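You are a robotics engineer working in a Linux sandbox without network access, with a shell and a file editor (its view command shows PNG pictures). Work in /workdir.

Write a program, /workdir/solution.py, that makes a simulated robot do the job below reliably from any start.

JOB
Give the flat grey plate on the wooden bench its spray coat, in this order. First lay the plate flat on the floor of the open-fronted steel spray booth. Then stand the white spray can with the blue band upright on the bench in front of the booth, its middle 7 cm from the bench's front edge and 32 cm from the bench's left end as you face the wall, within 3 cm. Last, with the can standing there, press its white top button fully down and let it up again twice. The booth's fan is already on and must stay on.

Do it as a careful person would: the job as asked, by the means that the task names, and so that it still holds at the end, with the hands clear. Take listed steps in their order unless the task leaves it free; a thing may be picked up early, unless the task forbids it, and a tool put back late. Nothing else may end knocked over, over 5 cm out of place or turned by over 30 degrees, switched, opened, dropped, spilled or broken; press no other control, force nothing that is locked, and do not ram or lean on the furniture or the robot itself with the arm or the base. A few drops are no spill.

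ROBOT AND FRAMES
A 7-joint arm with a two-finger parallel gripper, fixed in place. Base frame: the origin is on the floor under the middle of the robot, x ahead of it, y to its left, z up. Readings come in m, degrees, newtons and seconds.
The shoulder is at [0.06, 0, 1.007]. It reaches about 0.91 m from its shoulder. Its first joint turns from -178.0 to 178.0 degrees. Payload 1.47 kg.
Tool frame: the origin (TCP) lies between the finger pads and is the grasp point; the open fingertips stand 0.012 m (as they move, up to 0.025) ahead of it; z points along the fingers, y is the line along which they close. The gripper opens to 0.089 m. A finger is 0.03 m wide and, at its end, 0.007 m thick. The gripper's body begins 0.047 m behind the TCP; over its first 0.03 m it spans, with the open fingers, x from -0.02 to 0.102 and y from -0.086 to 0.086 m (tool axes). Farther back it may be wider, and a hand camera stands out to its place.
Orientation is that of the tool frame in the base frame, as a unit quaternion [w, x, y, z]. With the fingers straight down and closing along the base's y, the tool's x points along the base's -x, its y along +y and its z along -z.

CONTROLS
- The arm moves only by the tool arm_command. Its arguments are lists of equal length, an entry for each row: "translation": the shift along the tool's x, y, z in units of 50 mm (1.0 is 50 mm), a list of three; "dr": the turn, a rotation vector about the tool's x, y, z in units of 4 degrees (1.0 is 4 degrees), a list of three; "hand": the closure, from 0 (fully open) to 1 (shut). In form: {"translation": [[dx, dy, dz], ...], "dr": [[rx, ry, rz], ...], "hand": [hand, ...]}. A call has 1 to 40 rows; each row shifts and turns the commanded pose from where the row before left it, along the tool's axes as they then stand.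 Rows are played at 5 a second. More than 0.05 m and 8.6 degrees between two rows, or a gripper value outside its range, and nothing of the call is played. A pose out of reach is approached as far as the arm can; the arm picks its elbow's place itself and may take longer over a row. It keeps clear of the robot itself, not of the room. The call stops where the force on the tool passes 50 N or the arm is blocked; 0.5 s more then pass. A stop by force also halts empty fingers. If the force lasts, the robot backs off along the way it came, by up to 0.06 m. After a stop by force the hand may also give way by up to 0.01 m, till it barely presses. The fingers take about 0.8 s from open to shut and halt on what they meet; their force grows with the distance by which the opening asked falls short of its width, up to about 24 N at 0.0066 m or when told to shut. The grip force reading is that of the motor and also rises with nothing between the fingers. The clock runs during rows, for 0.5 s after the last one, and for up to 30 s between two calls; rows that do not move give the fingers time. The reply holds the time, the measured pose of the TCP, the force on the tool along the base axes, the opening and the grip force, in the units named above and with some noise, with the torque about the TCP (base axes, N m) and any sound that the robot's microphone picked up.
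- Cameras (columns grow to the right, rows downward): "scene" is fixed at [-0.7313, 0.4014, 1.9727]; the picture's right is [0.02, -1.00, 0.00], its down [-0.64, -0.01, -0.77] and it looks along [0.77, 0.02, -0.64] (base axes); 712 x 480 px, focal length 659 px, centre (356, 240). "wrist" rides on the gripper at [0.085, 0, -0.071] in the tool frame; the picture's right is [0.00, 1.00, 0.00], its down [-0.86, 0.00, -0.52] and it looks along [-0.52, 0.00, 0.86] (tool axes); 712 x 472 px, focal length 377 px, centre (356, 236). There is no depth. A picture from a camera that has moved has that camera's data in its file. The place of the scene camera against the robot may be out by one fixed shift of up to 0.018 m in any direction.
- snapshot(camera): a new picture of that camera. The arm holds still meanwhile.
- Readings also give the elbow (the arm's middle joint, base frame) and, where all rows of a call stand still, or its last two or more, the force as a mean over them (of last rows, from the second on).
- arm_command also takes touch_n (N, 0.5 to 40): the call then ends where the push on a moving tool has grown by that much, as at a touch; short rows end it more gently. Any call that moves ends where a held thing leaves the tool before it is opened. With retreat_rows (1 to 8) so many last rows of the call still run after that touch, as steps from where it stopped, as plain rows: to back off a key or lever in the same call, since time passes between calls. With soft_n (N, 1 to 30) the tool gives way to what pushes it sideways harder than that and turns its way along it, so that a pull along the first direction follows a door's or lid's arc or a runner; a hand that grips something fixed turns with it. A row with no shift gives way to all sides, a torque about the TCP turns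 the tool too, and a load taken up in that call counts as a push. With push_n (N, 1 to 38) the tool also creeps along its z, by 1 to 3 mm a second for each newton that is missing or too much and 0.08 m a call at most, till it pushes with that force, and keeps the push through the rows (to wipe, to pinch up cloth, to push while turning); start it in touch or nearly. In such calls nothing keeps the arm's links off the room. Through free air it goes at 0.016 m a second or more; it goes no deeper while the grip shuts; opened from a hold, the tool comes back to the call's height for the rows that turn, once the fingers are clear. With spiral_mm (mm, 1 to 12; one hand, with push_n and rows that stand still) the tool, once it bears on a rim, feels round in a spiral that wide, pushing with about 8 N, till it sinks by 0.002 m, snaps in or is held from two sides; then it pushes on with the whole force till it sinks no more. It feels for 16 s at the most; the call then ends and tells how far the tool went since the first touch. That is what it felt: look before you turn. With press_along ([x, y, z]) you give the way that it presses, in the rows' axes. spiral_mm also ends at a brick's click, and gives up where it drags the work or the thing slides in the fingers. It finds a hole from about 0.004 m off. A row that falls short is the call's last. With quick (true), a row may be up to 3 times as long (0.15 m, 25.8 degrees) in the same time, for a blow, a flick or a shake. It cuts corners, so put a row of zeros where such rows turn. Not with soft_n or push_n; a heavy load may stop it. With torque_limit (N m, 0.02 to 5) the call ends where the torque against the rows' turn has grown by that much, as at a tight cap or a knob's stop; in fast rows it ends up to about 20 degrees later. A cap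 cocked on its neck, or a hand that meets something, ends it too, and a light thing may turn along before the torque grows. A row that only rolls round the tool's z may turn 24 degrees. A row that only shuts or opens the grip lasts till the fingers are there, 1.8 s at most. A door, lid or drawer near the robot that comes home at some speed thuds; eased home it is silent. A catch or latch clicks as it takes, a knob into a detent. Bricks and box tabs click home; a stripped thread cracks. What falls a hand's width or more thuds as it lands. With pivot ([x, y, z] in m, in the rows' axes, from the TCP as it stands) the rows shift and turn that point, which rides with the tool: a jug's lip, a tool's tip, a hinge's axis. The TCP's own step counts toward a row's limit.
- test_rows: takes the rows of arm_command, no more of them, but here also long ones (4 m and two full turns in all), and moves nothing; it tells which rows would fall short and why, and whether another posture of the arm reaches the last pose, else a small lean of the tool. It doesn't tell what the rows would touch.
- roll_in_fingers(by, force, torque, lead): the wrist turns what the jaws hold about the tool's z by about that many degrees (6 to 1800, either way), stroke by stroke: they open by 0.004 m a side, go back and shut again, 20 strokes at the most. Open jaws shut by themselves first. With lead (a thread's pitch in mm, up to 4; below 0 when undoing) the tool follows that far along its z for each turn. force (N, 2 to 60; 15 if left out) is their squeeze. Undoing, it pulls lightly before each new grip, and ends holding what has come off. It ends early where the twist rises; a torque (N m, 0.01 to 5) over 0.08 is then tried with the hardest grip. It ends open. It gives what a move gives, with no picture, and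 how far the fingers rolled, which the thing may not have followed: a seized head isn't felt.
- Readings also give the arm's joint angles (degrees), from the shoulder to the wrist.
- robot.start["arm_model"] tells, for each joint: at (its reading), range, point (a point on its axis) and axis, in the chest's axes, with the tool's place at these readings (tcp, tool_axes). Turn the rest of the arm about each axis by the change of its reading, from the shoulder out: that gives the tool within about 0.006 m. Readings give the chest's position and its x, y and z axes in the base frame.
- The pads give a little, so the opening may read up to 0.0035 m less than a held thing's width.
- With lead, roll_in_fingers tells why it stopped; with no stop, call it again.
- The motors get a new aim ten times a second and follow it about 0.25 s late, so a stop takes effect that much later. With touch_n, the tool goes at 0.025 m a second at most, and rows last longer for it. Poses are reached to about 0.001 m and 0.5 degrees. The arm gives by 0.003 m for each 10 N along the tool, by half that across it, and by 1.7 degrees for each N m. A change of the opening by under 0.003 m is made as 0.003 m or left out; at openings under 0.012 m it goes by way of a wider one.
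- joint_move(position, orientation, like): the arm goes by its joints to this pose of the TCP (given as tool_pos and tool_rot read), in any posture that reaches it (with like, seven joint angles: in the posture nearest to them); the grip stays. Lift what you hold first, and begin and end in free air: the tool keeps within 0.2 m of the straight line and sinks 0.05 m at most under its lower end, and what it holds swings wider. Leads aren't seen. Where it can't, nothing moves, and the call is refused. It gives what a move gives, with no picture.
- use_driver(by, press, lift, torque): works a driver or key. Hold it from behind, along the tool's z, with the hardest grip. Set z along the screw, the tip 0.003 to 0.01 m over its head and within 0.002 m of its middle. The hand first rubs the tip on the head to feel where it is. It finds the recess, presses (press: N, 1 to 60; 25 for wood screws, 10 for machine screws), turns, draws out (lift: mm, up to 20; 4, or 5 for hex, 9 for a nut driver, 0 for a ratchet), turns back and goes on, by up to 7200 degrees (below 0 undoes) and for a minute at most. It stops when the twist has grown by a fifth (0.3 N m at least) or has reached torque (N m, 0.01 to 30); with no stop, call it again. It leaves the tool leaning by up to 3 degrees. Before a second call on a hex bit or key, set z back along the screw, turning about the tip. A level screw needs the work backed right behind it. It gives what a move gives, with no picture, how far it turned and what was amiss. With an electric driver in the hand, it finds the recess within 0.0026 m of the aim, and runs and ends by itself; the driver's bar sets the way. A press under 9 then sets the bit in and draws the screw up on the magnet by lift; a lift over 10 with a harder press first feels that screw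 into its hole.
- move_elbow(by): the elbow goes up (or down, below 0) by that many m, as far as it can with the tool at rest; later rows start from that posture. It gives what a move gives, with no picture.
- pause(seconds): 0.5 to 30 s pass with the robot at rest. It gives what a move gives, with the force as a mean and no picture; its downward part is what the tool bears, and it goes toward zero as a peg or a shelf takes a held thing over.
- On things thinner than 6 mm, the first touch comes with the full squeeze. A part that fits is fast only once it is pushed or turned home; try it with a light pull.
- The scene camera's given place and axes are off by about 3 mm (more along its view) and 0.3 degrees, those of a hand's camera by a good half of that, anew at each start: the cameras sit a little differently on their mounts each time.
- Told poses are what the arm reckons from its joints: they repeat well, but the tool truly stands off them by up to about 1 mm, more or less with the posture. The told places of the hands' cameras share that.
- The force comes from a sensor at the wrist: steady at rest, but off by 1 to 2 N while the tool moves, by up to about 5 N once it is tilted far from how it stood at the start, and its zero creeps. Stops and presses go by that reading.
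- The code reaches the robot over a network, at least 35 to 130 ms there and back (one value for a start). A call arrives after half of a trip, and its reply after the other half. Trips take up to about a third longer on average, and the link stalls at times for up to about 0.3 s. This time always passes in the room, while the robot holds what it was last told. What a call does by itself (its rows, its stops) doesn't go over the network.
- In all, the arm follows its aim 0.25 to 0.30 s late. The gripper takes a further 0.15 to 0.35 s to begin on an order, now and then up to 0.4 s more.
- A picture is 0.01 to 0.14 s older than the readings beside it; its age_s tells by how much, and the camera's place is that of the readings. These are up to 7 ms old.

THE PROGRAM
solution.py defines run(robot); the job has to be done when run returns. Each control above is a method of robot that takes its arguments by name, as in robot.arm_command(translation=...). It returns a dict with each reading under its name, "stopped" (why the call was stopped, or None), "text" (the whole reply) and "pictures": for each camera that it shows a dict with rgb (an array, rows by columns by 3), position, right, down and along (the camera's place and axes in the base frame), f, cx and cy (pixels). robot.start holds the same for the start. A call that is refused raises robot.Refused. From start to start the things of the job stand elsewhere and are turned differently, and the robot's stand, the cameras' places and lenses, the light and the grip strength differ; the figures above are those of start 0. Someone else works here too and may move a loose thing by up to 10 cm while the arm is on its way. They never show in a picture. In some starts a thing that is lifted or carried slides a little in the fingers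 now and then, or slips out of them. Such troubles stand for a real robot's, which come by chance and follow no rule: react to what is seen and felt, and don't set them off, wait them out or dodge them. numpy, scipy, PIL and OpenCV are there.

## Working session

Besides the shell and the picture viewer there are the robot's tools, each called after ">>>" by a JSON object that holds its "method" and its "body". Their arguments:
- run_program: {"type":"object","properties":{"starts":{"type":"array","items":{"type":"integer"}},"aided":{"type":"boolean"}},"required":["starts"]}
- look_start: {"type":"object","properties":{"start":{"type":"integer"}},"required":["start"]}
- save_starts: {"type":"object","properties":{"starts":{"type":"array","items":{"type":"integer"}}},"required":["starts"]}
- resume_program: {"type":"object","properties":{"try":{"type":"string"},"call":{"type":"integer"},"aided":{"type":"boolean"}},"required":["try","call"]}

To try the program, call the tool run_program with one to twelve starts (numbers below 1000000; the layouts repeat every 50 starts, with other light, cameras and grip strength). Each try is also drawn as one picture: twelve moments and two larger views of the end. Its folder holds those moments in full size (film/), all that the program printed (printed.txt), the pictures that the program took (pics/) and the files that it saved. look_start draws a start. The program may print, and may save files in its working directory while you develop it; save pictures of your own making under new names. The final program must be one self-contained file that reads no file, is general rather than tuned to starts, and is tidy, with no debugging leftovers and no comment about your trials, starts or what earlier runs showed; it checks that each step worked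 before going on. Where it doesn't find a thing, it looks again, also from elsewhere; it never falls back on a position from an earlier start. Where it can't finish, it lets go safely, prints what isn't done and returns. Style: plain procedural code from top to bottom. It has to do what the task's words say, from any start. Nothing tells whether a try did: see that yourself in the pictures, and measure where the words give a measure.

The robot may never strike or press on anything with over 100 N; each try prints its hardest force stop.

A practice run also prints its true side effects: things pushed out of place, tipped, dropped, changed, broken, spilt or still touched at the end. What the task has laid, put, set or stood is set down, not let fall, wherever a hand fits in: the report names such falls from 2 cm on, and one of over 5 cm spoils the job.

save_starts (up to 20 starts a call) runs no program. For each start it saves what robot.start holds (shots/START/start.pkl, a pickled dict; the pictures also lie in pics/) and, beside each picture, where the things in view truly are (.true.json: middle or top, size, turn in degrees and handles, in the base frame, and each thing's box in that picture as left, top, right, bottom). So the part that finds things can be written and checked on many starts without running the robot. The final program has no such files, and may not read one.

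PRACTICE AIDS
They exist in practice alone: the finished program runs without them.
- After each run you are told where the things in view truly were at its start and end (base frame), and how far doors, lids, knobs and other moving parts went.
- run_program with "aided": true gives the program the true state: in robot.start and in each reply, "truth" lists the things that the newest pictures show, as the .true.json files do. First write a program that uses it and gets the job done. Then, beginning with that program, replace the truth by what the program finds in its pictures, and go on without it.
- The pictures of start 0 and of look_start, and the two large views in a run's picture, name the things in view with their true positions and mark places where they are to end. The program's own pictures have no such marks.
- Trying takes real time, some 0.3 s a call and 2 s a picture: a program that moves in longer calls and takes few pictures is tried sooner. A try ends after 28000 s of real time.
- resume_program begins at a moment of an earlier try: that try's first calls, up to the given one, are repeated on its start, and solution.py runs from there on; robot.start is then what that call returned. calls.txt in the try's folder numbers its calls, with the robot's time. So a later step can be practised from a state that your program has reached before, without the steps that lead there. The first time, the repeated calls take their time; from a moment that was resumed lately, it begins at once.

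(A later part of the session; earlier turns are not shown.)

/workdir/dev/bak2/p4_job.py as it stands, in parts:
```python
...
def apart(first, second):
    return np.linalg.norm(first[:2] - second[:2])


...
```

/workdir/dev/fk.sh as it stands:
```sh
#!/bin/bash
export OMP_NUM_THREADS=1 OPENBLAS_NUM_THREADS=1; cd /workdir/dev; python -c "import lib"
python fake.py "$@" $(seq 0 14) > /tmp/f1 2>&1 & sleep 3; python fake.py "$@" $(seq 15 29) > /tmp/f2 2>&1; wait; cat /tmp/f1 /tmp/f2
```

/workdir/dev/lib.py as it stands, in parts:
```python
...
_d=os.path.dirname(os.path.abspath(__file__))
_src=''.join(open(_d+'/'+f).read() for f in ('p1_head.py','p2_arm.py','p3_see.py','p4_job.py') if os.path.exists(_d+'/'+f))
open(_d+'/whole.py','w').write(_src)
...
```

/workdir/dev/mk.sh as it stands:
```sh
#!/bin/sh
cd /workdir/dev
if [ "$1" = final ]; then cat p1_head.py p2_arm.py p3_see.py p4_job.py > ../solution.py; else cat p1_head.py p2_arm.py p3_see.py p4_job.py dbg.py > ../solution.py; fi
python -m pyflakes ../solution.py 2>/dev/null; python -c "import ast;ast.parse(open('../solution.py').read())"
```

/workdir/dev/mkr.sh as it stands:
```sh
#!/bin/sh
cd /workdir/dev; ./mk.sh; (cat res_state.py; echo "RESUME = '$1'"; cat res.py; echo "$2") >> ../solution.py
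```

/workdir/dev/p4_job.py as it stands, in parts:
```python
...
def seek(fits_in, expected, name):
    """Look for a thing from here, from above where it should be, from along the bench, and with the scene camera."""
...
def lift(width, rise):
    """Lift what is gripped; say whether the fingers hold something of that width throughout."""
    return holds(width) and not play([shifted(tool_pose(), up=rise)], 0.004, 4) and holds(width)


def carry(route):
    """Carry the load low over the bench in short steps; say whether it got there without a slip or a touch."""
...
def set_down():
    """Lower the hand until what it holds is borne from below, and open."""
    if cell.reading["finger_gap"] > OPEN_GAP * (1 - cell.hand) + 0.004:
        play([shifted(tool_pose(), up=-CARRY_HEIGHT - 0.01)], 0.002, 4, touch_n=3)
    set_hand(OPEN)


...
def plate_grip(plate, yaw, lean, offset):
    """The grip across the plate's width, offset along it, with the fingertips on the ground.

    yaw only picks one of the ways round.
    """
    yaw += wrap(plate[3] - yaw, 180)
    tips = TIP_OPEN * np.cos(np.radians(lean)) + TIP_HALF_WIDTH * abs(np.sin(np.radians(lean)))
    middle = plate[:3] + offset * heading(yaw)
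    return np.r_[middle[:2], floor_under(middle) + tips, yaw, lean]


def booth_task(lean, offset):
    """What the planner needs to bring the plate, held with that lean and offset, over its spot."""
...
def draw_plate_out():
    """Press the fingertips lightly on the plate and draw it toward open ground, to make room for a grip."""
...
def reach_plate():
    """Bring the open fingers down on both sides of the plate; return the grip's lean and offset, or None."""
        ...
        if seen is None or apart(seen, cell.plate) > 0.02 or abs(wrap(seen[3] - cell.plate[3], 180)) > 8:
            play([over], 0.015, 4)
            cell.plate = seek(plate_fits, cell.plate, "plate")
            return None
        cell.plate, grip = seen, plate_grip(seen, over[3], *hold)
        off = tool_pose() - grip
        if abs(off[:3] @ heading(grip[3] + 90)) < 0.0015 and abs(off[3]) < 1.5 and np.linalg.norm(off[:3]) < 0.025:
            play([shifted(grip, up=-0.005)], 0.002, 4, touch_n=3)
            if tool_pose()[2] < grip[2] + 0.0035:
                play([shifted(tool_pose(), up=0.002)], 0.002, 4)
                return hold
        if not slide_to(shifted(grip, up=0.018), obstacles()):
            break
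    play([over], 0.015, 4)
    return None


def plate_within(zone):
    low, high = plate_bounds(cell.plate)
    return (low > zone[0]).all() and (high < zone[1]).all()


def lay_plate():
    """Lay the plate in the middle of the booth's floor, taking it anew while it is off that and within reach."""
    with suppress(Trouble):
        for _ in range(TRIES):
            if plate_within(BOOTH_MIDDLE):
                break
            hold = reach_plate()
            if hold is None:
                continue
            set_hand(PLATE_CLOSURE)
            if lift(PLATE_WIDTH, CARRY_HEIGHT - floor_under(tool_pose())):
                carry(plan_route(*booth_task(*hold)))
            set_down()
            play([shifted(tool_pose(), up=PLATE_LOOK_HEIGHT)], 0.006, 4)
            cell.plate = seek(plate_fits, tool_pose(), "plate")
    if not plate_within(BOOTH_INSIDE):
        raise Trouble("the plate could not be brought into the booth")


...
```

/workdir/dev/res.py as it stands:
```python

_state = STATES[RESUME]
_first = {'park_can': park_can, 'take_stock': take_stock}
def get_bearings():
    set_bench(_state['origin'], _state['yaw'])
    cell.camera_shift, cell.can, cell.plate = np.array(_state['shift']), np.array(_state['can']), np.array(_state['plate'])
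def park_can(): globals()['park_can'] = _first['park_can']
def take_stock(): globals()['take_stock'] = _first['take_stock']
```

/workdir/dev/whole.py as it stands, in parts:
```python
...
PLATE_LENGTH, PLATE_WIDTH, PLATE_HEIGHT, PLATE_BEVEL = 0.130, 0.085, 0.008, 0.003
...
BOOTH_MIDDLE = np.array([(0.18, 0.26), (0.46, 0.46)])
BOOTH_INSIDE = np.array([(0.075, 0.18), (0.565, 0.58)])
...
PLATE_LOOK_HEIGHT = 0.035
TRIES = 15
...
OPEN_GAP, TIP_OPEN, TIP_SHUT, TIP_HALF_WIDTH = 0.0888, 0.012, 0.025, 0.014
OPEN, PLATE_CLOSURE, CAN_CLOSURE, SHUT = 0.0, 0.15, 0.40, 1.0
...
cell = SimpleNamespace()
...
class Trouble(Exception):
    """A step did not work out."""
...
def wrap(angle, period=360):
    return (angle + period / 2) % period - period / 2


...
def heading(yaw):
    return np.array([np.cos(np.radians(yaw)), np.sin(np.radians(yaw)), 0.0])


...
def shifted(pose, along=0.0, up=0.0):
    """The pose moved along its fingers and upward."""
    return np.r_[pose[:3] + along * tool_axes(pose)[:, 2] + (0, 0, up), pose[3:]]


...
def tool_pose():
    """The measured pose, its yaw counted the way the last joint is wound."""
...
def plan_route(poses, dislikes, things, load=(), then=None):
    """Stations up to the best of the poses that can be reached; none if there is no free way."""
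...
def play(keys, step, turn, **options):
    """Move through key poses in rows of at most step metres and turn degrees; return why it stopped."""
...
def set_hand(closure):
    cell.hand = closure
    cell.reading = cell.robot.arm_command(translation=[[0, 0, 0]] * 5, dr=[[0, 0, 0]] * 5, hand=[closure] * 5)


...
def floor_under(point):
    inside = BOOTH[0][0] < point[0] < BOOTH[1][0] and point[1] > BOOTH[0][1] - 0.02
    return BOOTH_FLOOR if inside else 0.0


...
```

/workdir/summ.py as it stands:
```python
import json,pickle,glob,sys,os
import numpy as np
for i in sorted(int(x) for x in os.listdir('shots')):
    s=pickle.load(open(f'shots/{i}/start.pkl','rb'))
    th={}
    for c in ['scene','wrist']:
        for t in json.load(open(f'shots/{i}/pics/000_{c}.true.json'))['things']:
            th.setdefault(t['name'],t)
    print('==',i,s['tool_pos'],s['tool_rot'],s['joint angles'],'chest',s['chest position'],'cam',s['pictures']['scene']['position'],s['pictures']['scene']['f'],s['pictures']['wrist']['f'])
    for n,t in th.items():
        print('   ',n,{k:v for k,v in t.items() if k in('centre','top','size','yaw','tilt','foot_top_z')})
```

```bash
cd /workdir/runs; cut -c1-230 019_start119/log.txt
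```

```text
   plan_route (0.4s) -> (3, array([  0.4603,   0.1421,   0.047 , 179.8705,   0.    ]))
#1 joint reach_plate>travel>hop>move_joints t161.2 [  0.4601   0.1421   0.0472 180.0565   0.1058] J[ 27 -15  30 133   9  59 -82] F[0.0, 0.1, 0.4] M[-0.01, -0.02, 0.01] g0.0887/0.2 c0.049   
#2 PIC 0 wrist arrange>lay_plate>reach_plate>look | prime [0.456 0.142 0.006] yaw 0 tilt 3 | blue  [0.19  0.075 0.092] yaw 51 tilt 0 btn -0.0
   plate_fits (0.3s) -> ['[ 0.4592  0.1415 -0.0001 -0.1863] 0.84 86', '[  0.4556   0.1415   0.0001 179.8461] 0.80 86', '[ 0.4555  0.1415  0.0001 -0.1501] 0.84 86', '[ 0.4592  0.1414 -0.0001 -0.1963] 0.84 86']
#3 arm_c lay_plate>reach_plate>slide_to>play t162.7 [  0.4594   0.1411   0.0302 179.5894   0.1056] J[ 27 -14  31 135   8  56 -81] F[0.0, -0.2, 0.3] M[0.03, -0.01, 0.0] g0.0887/0.1 c0.050   
#4 PIC 1 wrist arrange>lay_plate>reach_plate>look | prime [0.456 0.142 0.006] yaw 0 tilt 3 | blue  [0.19  0.075 0.092] yaw 51 tilt 0 btn -0.0
   plate_fits (0.2s) -> ['[ 0.4594  0.1417  0.0007 -0.1248] 0.86 86', '[  0.4594   0.1417   0.0007 179.8649] 0.85 86', '[ 0.4556  0.1417  0.0008 -0.1113] 0.84 86', '[ 0.4556  0.1417  0.0008 -0.117 ] 0.84 86']
#5 arm_c arrange>lay_plate>reach_plate>play t165.5 [  0.4595   0.1418   0.0162 179.5897  -0.1223] J[ 27 -12  31 137   8  53 -80] F[-0.5, -0.4, 1.2] M[0.02, -0.03, 0.02] g0.0887/0.5 c0.049 STOP stopped in row 10: the force on the t
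#6 arm_c lay_plate>reach_plate>slide_to>play t166.7 [  0.4595   0.1415   0.0296 180.0558  -0.1761] J[ 27 -13  31 135   8  56 -81] F[0.0, 0.1, 0.0] M[-0.01, 0.0, 0.0] g0.0887/0.1 c0.050   
#7 PIC 2 wrist arrange>lay_plate>reach_plate>look | prime [0.456 0.142 0.006] yaw 0 tilt 3 | blue  [0.19  0.075 0.092] yaw 51 tilt 0 btn -0.0
   plate_fits (0.2s) -> ['[ 0.4554  0.1416  0.0006 -0.108 ] 0.81 86', '[  0.4592   0.1416   0.0005 179.8479] 0.87 86', '[ 0.4554  0.1416  0.0006 -0.1028] 0.83 86', '[ 0.4592  0.1416  0.0005 -0.1496] 0.87 86']
#8 arm_c arrange>lay_plate>reach_plate>play t169.5 [  0.459    0.1423   0.0161 180.0572  -0.1414] J[ 27 -12  31 137   8  53 -80] F[-0.2, 0.1, 1.4] M[0.04, -0.03, 0.01] g0.0887/0.5 c0.048 STOP stopped in row 10: the force on the to
#9 arm_c lay_plate>reach_plate>slide_to>play t170.7 [  0.4595   0.1409   0.0297 179.5897   0.0779] J[ 27 -13  31 135   8  56 -81] F[-0.2, 0.0, 0.2] M[-0.01, -0.03, 0.0] g0.0887/0.1 c0.050   
#10 PIC 3 wrist arrange>lay_plate>reach_plate>look | prime [0.456 0.142 0.006] yaw 0 tilt 3 | blue  [0.19  0.075 0.092] yaw 51 tilt 0 btn -0.0
   plate_fits (0.2s) -> ['[ 0.4593  0.1415  0.0005 -0.1703] 0.83 86', '[  0.4593   0.1415   0.0005 179.8396] 0.84 86', '[ 0.4543  0.1416  0.0006 -0.0387] 0.73 86', '[  0.4593   0.1415   0.0006 179.8462] 0.86 86']
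#11 arm_c arrange>lay_plate>reach_plate>play t173.4 [  0.4594   0.1421   0.0165 179.5894  -0.1056] J[ 27 -12  31 137   8  53 -80] F[-0.5, -0.8, 1.6] M[0.07, -0.04, 0.01] g0.0887/0.0 c0.049 STOP stopped in row 9: the force on the t
#12 arm_c lay_plate>reach_plate>slide_to>play t174.6 [  0.4596   0.1409   0.0301 180.0565  -0.1058] J[ 28 -14  30 136   8  56 -81] F[0.0, -0.6, 0.1] M[0.08, -0.01, 0.0] g0.0887/0.1 c0.051   
#13 arm_c arrange>lay_plate>reach_plate>play t175.8 [  0.4603   0.1426   0.0467 180.0568   0.1676] J[ 28 -14  30 133   8  59 -82] F[0.0, -0.1, 0.4] M[0.01, -0.02, 0.0] g0.0887/0.0 c0.049   
   reach_plate (1.9s) -> None
FRAME error at can spot [ 1.0743 -1.7005]
```

```bash
cd /workdir/dev; mkdir -p bak3; cp p[1-4]_*.py bak3/; python - <<'E'
s=open('p4_job.py').read()
old='''    """The grip across the plate's width, offset along it, with the fingertips on the ground.

    yaw only picks one of the ways round.
    """
    yaw += wrap(plate[3] - yaw, 180)
    tips = TIP_OPEN * np.cos(np.radians(lean)) + TIP_HALF_WIDTH * abs(np.sin(np.radians(lean)))
    middle = plate[:3] + offset * heading(yaw)
    return np.r_[middle[:2], floor_under(middle) + tips, yaw, lean]
'''
new='''    """The grip across the plate's width, offset along it, with a fingertip on the higher ground beside it.

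    yaw only picks one of the ways round.
    """
    yaw += wrap(plate[3] - yaw, 180)
    tips = TIP_OPEN * np.cos(np.radians(lean)) + TIP_HALF_WIDTH * abs(np.sin(np.radians(lean)))
    middle = plate[:3] + offset * heading(yaw)
    ground = max(floor_under(middle + side * OPEN_GAP / 2 * heading(yaw + 90)) for side in (-1, 1))
    return np.r_[middle[:2], ground + tips, yaw, lean]
'''
assert old in s; s=s.replace(old,new)
s=s.replace("if tool_pose()[2] < grip[2] + 0.0035:","if tool_pose()[2] < grip[2] + 0.0025:")
old=s[s.index('def lay_plate():'):s.index('    if not plate_within(BOOTH_INSIDE):\n        raise Trouble("the plate could not be brought')]
new='''def carry_plate(hold):
    """Grip the plate, carry it toward its spot, put it down and see where it lies."""
    task = booth_task(*hold)
    set_hand(PLATE_CLOSURE)
    if lift(PLATE_WIDTH, task[0][0, 2] - tool_pose()[2]):
        carry(plan_route(*task))
    set_down()
    play([shifted(tool_pose(), up=PLATE_LOOK_HEIGHT)], 0.006, 4)
    cell.plate = seek(plate_fits, tool_pose(), "plate")


def lay_plate():
    """Lay the plate in the middle of the booth's floor, taking it anew while it is off that and within reach."""
    in_vain = 0
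    with suppress(Trouble):
        for _ in range(TRIES):
            if plate_within(BOOTH_MIDDLE):
                break
            before = cell.plate
            if in_vain >= 2:
                draw_plate_out()
            elif (hold := reach_plate()) is not None:
                carry_plate(hold)
            in_vain = in_vain + 1 if apart(before, cell.plate) < 0.01 else 0
'''
s=s.replace(old,new)
open('p4_job.py','w').write(s)
E
python --version; ./mkr.sh 018_start119 ""
```

```text
Python 3.13.15
```

>>> {"method": "resume_program", "body": {"try": "018_start119", "call": 131, "aided": true}}

```text
start 119: the program ran to its end; ended at 288 s after 112 calls; force stops 0; side effects: none; picture: runs/020_start119/film.png
truly, at the start (base frame, m): primed frame badge middle [0.252, 0.298, 0.904], turned -53.0 degrees; spray booth floor top [0.311, 0.594, 0.904], turned -45.0 degrees; blue spray paint can middle [0.294, 0.28, 1.0], turned 37.0 degrees; paint bench top top [0.506, 0.322, 0.9], turned 45.0 degrees; spray can button middle [0.294, 0.28, 1.104], slid to -0.0 (shut 0.0, open 0.004); spray booth fan switch middle [0.233, 0.402, 1.34], turned to 90.0 degrees (shut 0.0, open 90.0)
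truly, at the end (base frame, m): primed frame badge middle [0.317, 0.588, 0.908], turned -113.0 degrees; spray booth floor top [0.311, 0.594, 0.904], turned -45.0 degrees; blue spray paint can middle [0.106, 0.391, 0.992], turned -171.0 degrees; paint bench top top [0.506, 0.322, 0.9], turned 45.0 degrees; spray can button middle [0.106, 0.391, 1.096], slid to -0.0 (shut 0.0, open 0.004); spray booth fan switch middle [0.233, 0.402, 1.34], turned to 90.0 degrees (shut 0.0, open 90.0); drying cabinet door middle [0.704, 0.015, 1.133], turned to 0.0 degrees (shut 0.0, open 110.0); box of gauze pads middle [0.624, -0.058, 0.952], turned 115.0 degrees
truly, parts that move: spray can button slides from 0 (shut) to 4 (open) mm: -0 at the start, -0 to 4 on the way, -0 at the end; spray booth fan switch turns from 0 (shut) to 90 (open) degrees: 90 at the start, 90 to 90 on the way, 90 at the end; drying cabinet door turns from 0 (shut) to 110 (open) degrees: 0 at the start, 0 to 0 on the way, 0 at the end
Done: the plate lies in the booth, the can stands on its spot, and its button was pressed twice.
```

```bash
cd /workdir/dev; head -32 ../runs/020_start119/log.txt | cut -c1-230; grep -c . ../runs/020_start119/log.txt; grep "^   \(carry\|lift\|reach\|push\)" ../runs/020_start119/log.txt; sed -i 's/if in_vain >= 2:/if in_vain >= 3:/' p4_job.py; ./mkr.sh 018_start106 ""
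```

```text
   plan_route (0.4s) -> (3, array([  0.4603,   0.1421,   0.051 , 179.8705,   0.    ]))
#1 joint reach_plate>travel>hop>move_joints t161.1 [  0.4609   0.1422   0.0506 180.2062  -0.1497] J[ 27 -15  30 133   8  60 -82] F[0.1, -0.1, 0.2] M[0.03, 0.0, 0.01] g0.0887/0.2 c0.046   
#2 PIC 0 wrist arrange>lay_plate>reach_plate>look | prime [0.456 0.142 0.006] yaw 0 tilt 3 | blue  [0.19  0.075 0.092] yaw 51 tilt 0 btn -0.0
   plate_fits (0.2s) -> ['[ 0.4594  0.1415 -0.0003 -0.1554] 0.90 86', '[  0.4557   0.1415  -0.0001 179.897 ] 0.81 86', '[ 0.4557  0.1415 -0.0001 -0.1168] 0.76 86', '[ 0.4593  0.1415 -0.0003 -0.162 ] 0.90 86']
#3 arm_c lay_plate>reach_plate>slide_to>play t162.6 [  0.4585   0.1409   0.0341 179.6947   0.1944] J[ 27 -14  31 135   9  57 -81] F[-0.1, -0.1, 0.1] M[0.02, -0.02, 0.0] g0.0887/0.1 c0.052   
#4 PIC 1 wrist arrange>lay_plate>reach_plate>look | prime [0.456 0.142 0.006] yaw 0 tilt 3 | blue  [0.19  0.075 0.092] yaw 51 tilt 0 btn -0.0
   plate_fits (0.2s) -> ['[ 0.4557  0.1416  0.0007 -0.1252] 0.83 86', '[  0.4595   0.1416   0.0006 179.8416] 0.87 86', '[ 0.4557  0.1416  0.0007 -0.1102] 0.80 86', '[ 0.4595  0.1415  0.0006 -0.151 ] 0.88 86']
#5 arm_c arrange>lay_plate>reach_plate>play t165.9 [  0.4596   0.1433   0.0163 179.6954  -0.1226] J[ 27 -12  32 137   8  53 -80] F[-0.3, -0.5, 1.3] M[0.05, -0.02, 0.01] g0.0887/0.1 c0.049 STOP stopped in row 12: the force on the t
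#6 arm_c arrange>lay_plate>reach_plate>play t166.9 [  0.4599   0.1417   0.018  179.5884  -0.2222] J[ 27 -12  32 136   7  54 -80] F[-0.2, 0.0, 0.0] M[0.0, -0.04, 0.0] g0.0887/0.1 c0.050   
   reach_plate (1.3s) -> (0, 0)
#7 arm_c arrange>lay_plate>carry_plate>set_hand t168.8 [  0.4598   0.1421   0.0185 179.6945  -0.2387] J[ 27 -12  32 136   7  54 -80] F[0.2, 0.4, 1.4] M[0.06, -0.1, 0.0] g0.0853/23.7 c0.050   
#8 arm_c lay_plate>carry_plate>lift>play t170.2 [  0.4601   0.1424   0.0281 179.6951   0.0613] J[ 27 -13  31 135   8  56 -81] F[0.0, -0.2, -0.5] M[0.03, -0.02, 0.0] g0.0853/24.2 c0.049   
   lift (0.0s) -> True
   plan_route (0.3s) -> (17, array([  0.33  ,   0.355 ,   0.029 , 111.5917,   0.    ]))
#9 pause lay_plate>carry_plate>carry>resting_force t171.6 [  0.46     0.1424   0.028  179.6951   0.0613] J[ 27 -13  31 135   8  56 -81] F[0.2, -0.1, -0.6] M[0.02, 0.01, 0.0] g0.0853/23.6 c0.049   
#10 joint carry_plate>carry>hop>move_joints t172.5 [  0.4538   0.1532   0.0282 174.3078   0.1034] J[ 32 -10  27 133   6  55 -73] F[-0.1, -0.1, -0.8] M[0.02, -0.02, 0.01] g0.0853/24.4 c0.051   
#11 joint carry_plate>carry>hop>move_joints t173.4 [  0.4471   0.1634   0.0282 168.7727   0.101 ] J[ 38  -7  22 131   3  55 -65] F[-0.1, -0.1, -0.8] M[0.0, -0.03, 0.0] g0.0853/23.7 c0.056   
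#12 joint carry_plate>carry>hop>move_joints t174.3 [  0.4409   0.1741   0.0285 163.3858   0.1966] J[ 37  -5  23 129   2  55 -58] F[-0.1, -0.2, -0.6] M[0.02, -0.02, 0.0] g0.0853/23.8 c0.061   
#13 joint carry_plate>carry>hop>move_joints t175.2 [  0.435    0.1851   0.0286 157.6636   0.159 ] J[ 37  -2  24 126   1  56 -51] F[-0.1, 0.1, -0.7] M[-0.01, -0.02, 0.0] g0.0853/23.8 c0.061   
#14 joint carry_plate>carry>hop>move_joints t176.3 [  0.428    0.1955   0.0283 152.0677   0.092 ] J[ 37   0  24 123   0  56 -45] F[-0.2, 0.1, -0.4] M[-0.01, -0.04, 0.0] g0.0853/23.6 c0.060   
#15 joint carry_plate>carry>hop>move_joints t177.6 [  0.4217   0.2066   0.0281 146.9302   0.1054] J[ 38   2  24 121   0  56 -38] F[-0.3, -0.3, -0.7] M[0.03, -0.06, 0.0] g0.0853/23.7 c0.059   
#16 joint carry_plate>carry>hop>move_joints t178.8 [  0.4165   0.2171   0.0289 141.2344   0.0767] J[ 64   3  -1 118   0  57 -33] F[0.1, -0.1, -0.7] M[0.01, -0.01, 0.0] g0.0853/23.9 c0.058   
#17 joint carry_plate>carry>hop>move_joints t179.7 [  0.4093   0.2271   0.0288 135.8828  -0.0009] J[ 64   6  -1 116   0  57 -27] F[-0.1, -0.2, -0.8] M[0.03, -0.01, 0.0] g0.0853/23.9 c0.058   
#18 joint carry_plate>carry>hop>move_joints t180.6 [  0.4028   0.2384   0.028  130.2906   0.    ] J[ 73   8 -10 113   1  58 -22] F[-0.2, -0.2, -0.7] M[0.03, -0.04, 0.0] g0.0853/23.4 c0.054   
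#19 joint carry_plate>carry>hop>move_joints t181.4 [  0.394    0.2534   0.0291 127.8543   0.0104] J[ 78  11 -15 109   3  59 -21] F[0.1, 0.0, -0.7] M[0.0, 0.0, 0.01] g0.0853/24.1 c0.047   
#20 joint carry_plate>carry>hop>move_joints t182.4 [  0.3843   0.2683   0.0287 125.5793   0.0876] J[ 81  15 -19 104   5  60 -19] F[-0.2, -0.2, -0.6] M[0.02, -0.05, 0.01] g0.0853/23.9 c0.042   
#21 joint carry_plate>carry>hop>move_joints t183.3 [  0.3761   0.2819   0.0294 123.2164   0.0891] J[ 86  19 -24 100   8  62 -19] F[0.1, -0.3, -0.7] M[0.04, 0.0, 0.0] g0.0853/23.8 c0.036   
#22 joint carry_plate>carry>hop>move_joints t184.2 [  0.3667   0.2963   0.0285 120.9442   0.0904] J[ 89  23 -29  96  12  63 -18] F[-0.2, -0.2, -0.7] M[0.03, -0.04, 0.0] g0.0853/24.0 c0.032   
#23 joint carry_plate>carry>hop>move_joints t185.1 [  0.3573   0.3118   0.0291 118.5614   0.1839] J[ 93  28 -34  90  16  66 -18] F[0.2, -0.1, -0.7] M[0.03, 0.01, 0.0] g0.0853/23.4 c0.030   
#24 joint carry_plate>carry>hop>move_joints t185.9 [  0.3486   0.3265   0.0288 116.2697   0.1865] J[ 94  33 -38  85  21  68 -18] F[0.0, -0.3, -0.7] M[0.05, -0.03, 0.0] g0.0853/23.6 c0.030   
#25 joint carry_plate>carry>hop>move_joints t186.8 [  0.3395   0.3404   0.029  114.0448  -0.0596] J[ 95  38 -43  78  27  72 -17] F[-0.1, -0.2, -0.9] M[0.02, -0.04, 0.0] g0.0853/24.2 c0.032   
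#26 joint carry_plate>carry>hop>move_joints t187.8 [  0.3297   0.3546   0.029  111.7242  -0.0661] J[ 98  46 -52  72  36  78 -18] F[0.2, -0.2, -0.8] M[0.03, 0.01, 0.0] g0.0849/23.7 c0.039   
139
   reach_plate (1.3s) -> (0, 0)
   lift (0.0s) -> True
   carry (0.1s) -> True
   reach_can (0.9s) -> True
   lift (0.0s) -> True
   carry (0.0s) -> True
   push_button (0.0s) -> True
   push_button (0.0s) -> True
```

>>> {"method": "resume_program", "body": {"try": "018_start106", "call": 141, "aided": true}}

```text
start 106: the program ran to its end; ended at 351 s after 142 calls; force stops 0; side effects: none; picture: runs/021_start106/film.png
truly, at the start (base frame, m): primed frame badge middle [0.402, -0.135, 0.904], turned 19.0 degrees; spray booth floor top [0.64, 0.25, 0.904], turned -90.0 degrees; blue spray paint can middle [0.432, -0.1, 1.0], turned 109.0 degrees; paint bench top top [0.585, -0.08, 0.9], turned 0.0 degrees; spray can button middle [0.432, -0.1, 1.104], slid to -0.0 (shut 0.0, open 0.004); spray booth fan switch middle [0.449, 0.17, 1.34], turned to 90.0 degrees (shut 0.0, open 90.0)
truly, at the end (base frame, m): primed frame badge middle [0.639, 0.241, 0.908], turned -22.0 degrees; spray booth floor top [0.64, 0.25, 0.904], turned -90.0 degrees; blue spray paint can middle [0.352, 0.252, 0.992], turned 71.0 degrees; paint bench top top [0.585, -0.08, 0.9], turned 0.0 degrees; spray can button middle [0.352, 0.252, 1.096], slid to -0.0 (shut 0.0, open 0.004); spray booth fan switch middle [0.449, 0.17, 1.34], turned to 90.0 degrees (shut 0.0, open 90.0); drying cabinet door middle [0.509, -0.437, 1.133], turned to 0.0 degrees (shut 0.0, open 110.0)
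truly, parts that move: spray can button slides from 0 (shut) to 4 (open) mm: -0 at the start, -0 to 4 on the way, -0 at the end; spray booth fan switch turns from 0 (shut) to 90 (open) degrees: 90 at the start, 90 to 90 on the way, 90 at the end; drying cabinet door turns from 0 (shut) to 110 (open) degrees: 0 at the start, 0 to 0 on the way, 0 at the end
Done: the plate lies in the booth, the can stands on its spot, and its button was pressed twice.
```

```bash
cd /workdir/dev; grep "^   \(carry\|lift\|reach\|push\)" ../runs/021_start106/log.txt; ./mk.sh; time ./fk.sh 2>&1 | cut -c1-160 | tail -32; cat summ.py
```

```text
   reach_plate (1.5s) -> (20, 0)
   lift (0.0s) -> True
   carry (0.0s) -> False
   reach_plate (1.3s) -> (10, 0)
   lift (0.0s) -> True
   carry (0.0s) -> True
   reach_can (0.8s) -> True
   lift (0.0s) -> True
   carry (0.0s) -> True
   push_button (0.0s) -> True
   push_button (0.0s) -> True
0 OK cpu 6 clock 153 calls 157 minc (0.026, 'finish>survey>tr>travel>hop') minz 0.015 elbow 0.17 room 15 j2 -52 reach_can(138,35) ->160@0.1 reach_pla(133,10) ->
1 OK cpu 8 clock 222 calls 226 minc (0.023, 'lay_plate>carry_plate>ca>carry>hop') minz 0.015 elbow 0.18 room 15 j2 -58 reach_can(83,35) ->163@0.1 reach_pla(-99,
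2 OK cpu 6 clock 172 calls 175 minc (0.024, 'finish>survey>tr>travel>hop') minz 0.014 elbow 0.19 room 12 j2 -52 reach_can(59,35) ->162@0.1 reach_pla(50,10) ->70
3 OK cpu 7 clock 196 calls 200 minc (0.024, 'finish>survey>tr>travel>hop') minz 0.014 elbow 0.20 room 13 j2 -58 reach_can(94,35) ->161@0.1 reach_pla(-95,-10) ->
4 OK cpu 7 clock 191 calls 195 minc (0.017, 'one>run>arrange>lay_plate>carry_plate') minz 0.015 elbow 0.11 room 10 j2 -78 reach_can(58,35) ->145@0.1 reach_pla(6
5 OK cpu 5 clock 170 calls 174 minc (0.021, 'finish>survey>tr>travel>hop') minz 0.014 elbow 0.15 room 16 j2 -56 reach_can(97,35) ->96@0.1 reach_pla(144,20) ->14
6 OK cpu 7 clock 191 calls 195 minc (0.014, 'lay_plate>carry_plate>ca>carry>hop') minz 0.014 elbow 0.20 room 4 j2 -56 reach_can(120,35) ->118@0.1 reach_pla(109,
7 OK cpu 7 clock 215 calls 219 minc (0.022, 'run>arrange>lay_plate>carry_plate>lift') minz 0.015 elbow 0.16 room 14 j2 -58 reach_can(59,35) ->169@0.1 reach_pla(
8 OK cpu 6 clock 202 calls 208 minc (0.021, 'run>arrange>lay_plate>carry_plate>lift') minz 0.015 elbow 0.16 room 13 j2 -57 reach_can(85,35) ->84@0.1 reach_pla(1
9 OK cpu 7 clock 195 calls 199 minc (0.021, 'one>run>arrange>lay_plate>carry_plate') minz 0.015 elbow 0.15 room 14 j2 -67 reach_can(86,35) ->114@0.1 reach_pla(1
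10 OK cpu 7 clock 193 calls 197 minc (0.023, 'lay_plate>reach_plate>tr>travel>hop') minz 0.015 elbow 0.15 room 16 j2 -66 reach_can(85,35) ->80@0.1 reach_pla(170
11 OK cpu 7 clock 213 calls 217 minc (0.021, 'finish>survey>tr>travel>hop') minz 0.015 elbow 0.18 room 16 j2 -63 reach_can(69,35) ->154@0.1 reach_pla(-45,-10) -
12 OK cpu 5 clock 185 calls 189 minc (0.024, 'finish>survey>tr>travel>hop') minz 0.015 elbow 0.16 room 16 j2 -67 reach_can(67,35) ->83@0.1 reach_pla(23,10) ->34
13 OK cpu 6 clock 185 calls 189 minc (0.025, 'spray>hover_over_button>tr>travel>hop') minz 0.015 elbow 0.18 room 8 j2 -61 reach_can(90,35) ->161@0.1 reach_pla(2
14 OK cpu 6 clock 171 calls 174 minc (0.02, 'arrange>park_can>move_can>reach_can>slide_to') minz 0.015 elbow 0.17 room 12 j2 -59 reach_can(137,48) ->175@0.1 rea
15 OK cpu 8 clock 200 calls 204 minc (0.022, 'lay_plate>carry_plate>ca>carry>hop') minz 0.014 elbow 0.21 room 8 j2 -56 reach_can(70,35) ->169@0.1 reach_pla(166,
16 OK cpu 7 clock 182 calls 186 minc (0.024, 'spray>hover_over_button>tr>travel>hop') minz 0.015 elbow 0.15 room 15 j2 -52 reach_can(110,35) ->160@0.1 reach_pla
17 OK cpu 8 clock 167 calls 171 minc (0.022, 'finish>survey>tr>travel>hop') minz 0.015 elbow 0.14 room 13 j2 -52 reach_can(124,35) ->123@0.1 reach_pla(60,10) ->
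18 OK cpu 6 clock 162 calls 166 minc (0.023, 'finish>survey>tr>travel>hop') minz 0.015 elbow 0.18 room 18 j2 -51 reach_can(135,35) ->160@0.1 reach_pla(163,10) -
19 OK cpu 7 clock 184 calls 187 minc (0.026, 'move_can>carry_can>ca>carry>hop') minz 0.014 elbow 0.12 room 17 j2 -75 reach_can(20,48) ->9@0.9 reach_pla(172,10) 
20 OK cpu 6 clock 186 calls 190 minc (0.023, 'finish>survey>tr>travel>hop') minz 0.015 elbow 0.13 room 17 j2 -74 reach_can(56,35) ->78@0.1 reach_pla(-12,10) ->1
21 OK cpu 6 clock 216 calls 219 minc (0.019, 'run>arrange>lay_plate>carry_plate>lift') minz 0.014 elbow 0.18 room 4 j2 -62 reach_can(79,48) ->169@0.1 reach_pla(
22 OK cpu 5 clock 187 calls 193 minc (0.023, 'finish>survey>tr>travel>hop') minz 0.015 elbow 0.12 room 5 j2 -51 reach_can(131,35) ->160@0.1 reach_pla(169,-10) -
23 OK cpu 6 clock 165 calls 169 minc (0.02, 'lay_plate>reach_plate>tr>travel>hop') minz 0.015 elbow 0.15 room 22 j2 -59 reach_can(164,35) ->174@0.1 reach_pla(20
24 OK cpu 6 clock 189 calls 193 minc (0.023, 'lay_plate>carry_plate>ca>carry>hop') minz 0.014 elbow 0.19 room 9 j2 -60 reach_can(67,35) ->154@0.1 reach_pla(124,
25 OK cpu 7 clock 199 calls 202 minc (0.017, 'spray>hover_over_button>tr>travel>hop') minz 0.014 elbow 0.18 room 14 j2 -53 reach_can(43,35) ->163@0.2 reach_pla(
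26 OK cpu 6 clock 172 calls 175 minc (0.026, 'finish>survey>tr>travel>hop') minz 0.014 elbow 0.19 room 16 j2 -55 reach_can(137,48) ->167@0.1 reach_pla(84,10) ->
27 OK cpu 6 clock 191 calls 195 minc (0.026, 'finish>survey>tr>travel>hop') minz 0.013 elbow 0.22 room 12 j2 -52 reach_can(59,35) ->82@0.1 reach_pla(-95,-20) ->
28 OK cpu 6 clock 168 calls 172 minc (0.024, 'move_can>carry_can>ca>carry>hop') minz 0.014 elbow 0.18 room 6 j2 -61 reach_can(124,35) ->146@0.1 reach_pla(72,20)
29 OK cpu 6 clock 194 calls 198 minc (0.023, 'move_can>carry_can>ca>carry>hop') minz 0.014 elbow 0.18 room 5 j2 -61 reach_can(80,35) ->169@0.1 reach_pla(-117,-2
"""short account of runs: python summ.py 010"""
import sys,glob,re,numpy as np
for d in sorted(sum([glob.glob(f'/workdir/runs/{a}*') for a in sys.argv[1:]],[]),key=lambda d:(d[14:17],int(d.split('start')[1]))):
    try: T=open(d+'/log.txt').read()
    except OSError: continue
    c=lambda p:len(re.findall(p,T))
    clock=re.findall(r' t([\d.]+) ',T)[-1]; gaps=[float(x) for x in re.findall(r' c(-?[\d.]+) ',T)[3:]]
    P=lambda name:[np.array(x.split(),float) for x in re.findall(name+r' \[([^\]]*)\]',T)]
    pl,cn,bx=P('prime'),P('blue '),P('box o')
    flips=sum(int(j.split()[5])<0 for j in re.findall(r' J\[([^\]]*)\]',T))
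    print(d[14:],open(d+'/printed.txt').read().strip().split('\n')[-1][:60 if 'Done' not in open(d+'/printed.txt').read() else 4],f't{clock} pics {c("PIC")} ref {c("REFUSED")} flip {flips} carryF {c("carry .* False")} liftF {c("lift .* False")} lifts {c("   lift ")} canF {c("reach_can .* False")} plF {c("reach_plate .* None")} btn {c("push_button .* True")}/{c("push_button .* False")} noroute {c("(0, None)")} seeksurv {c("seek>survey>look")} reach {c("REACH")} minc {min(gaps):.3f}',
          '|',pl[2][:2] if len(pl)>2 else '',bx[-1][:2] if bx else '','->',pl[-1] if pl else '',cn[-1] if cn else '')
real	1m38.304s
user	3m7.849s
sys	0m1.953s
```

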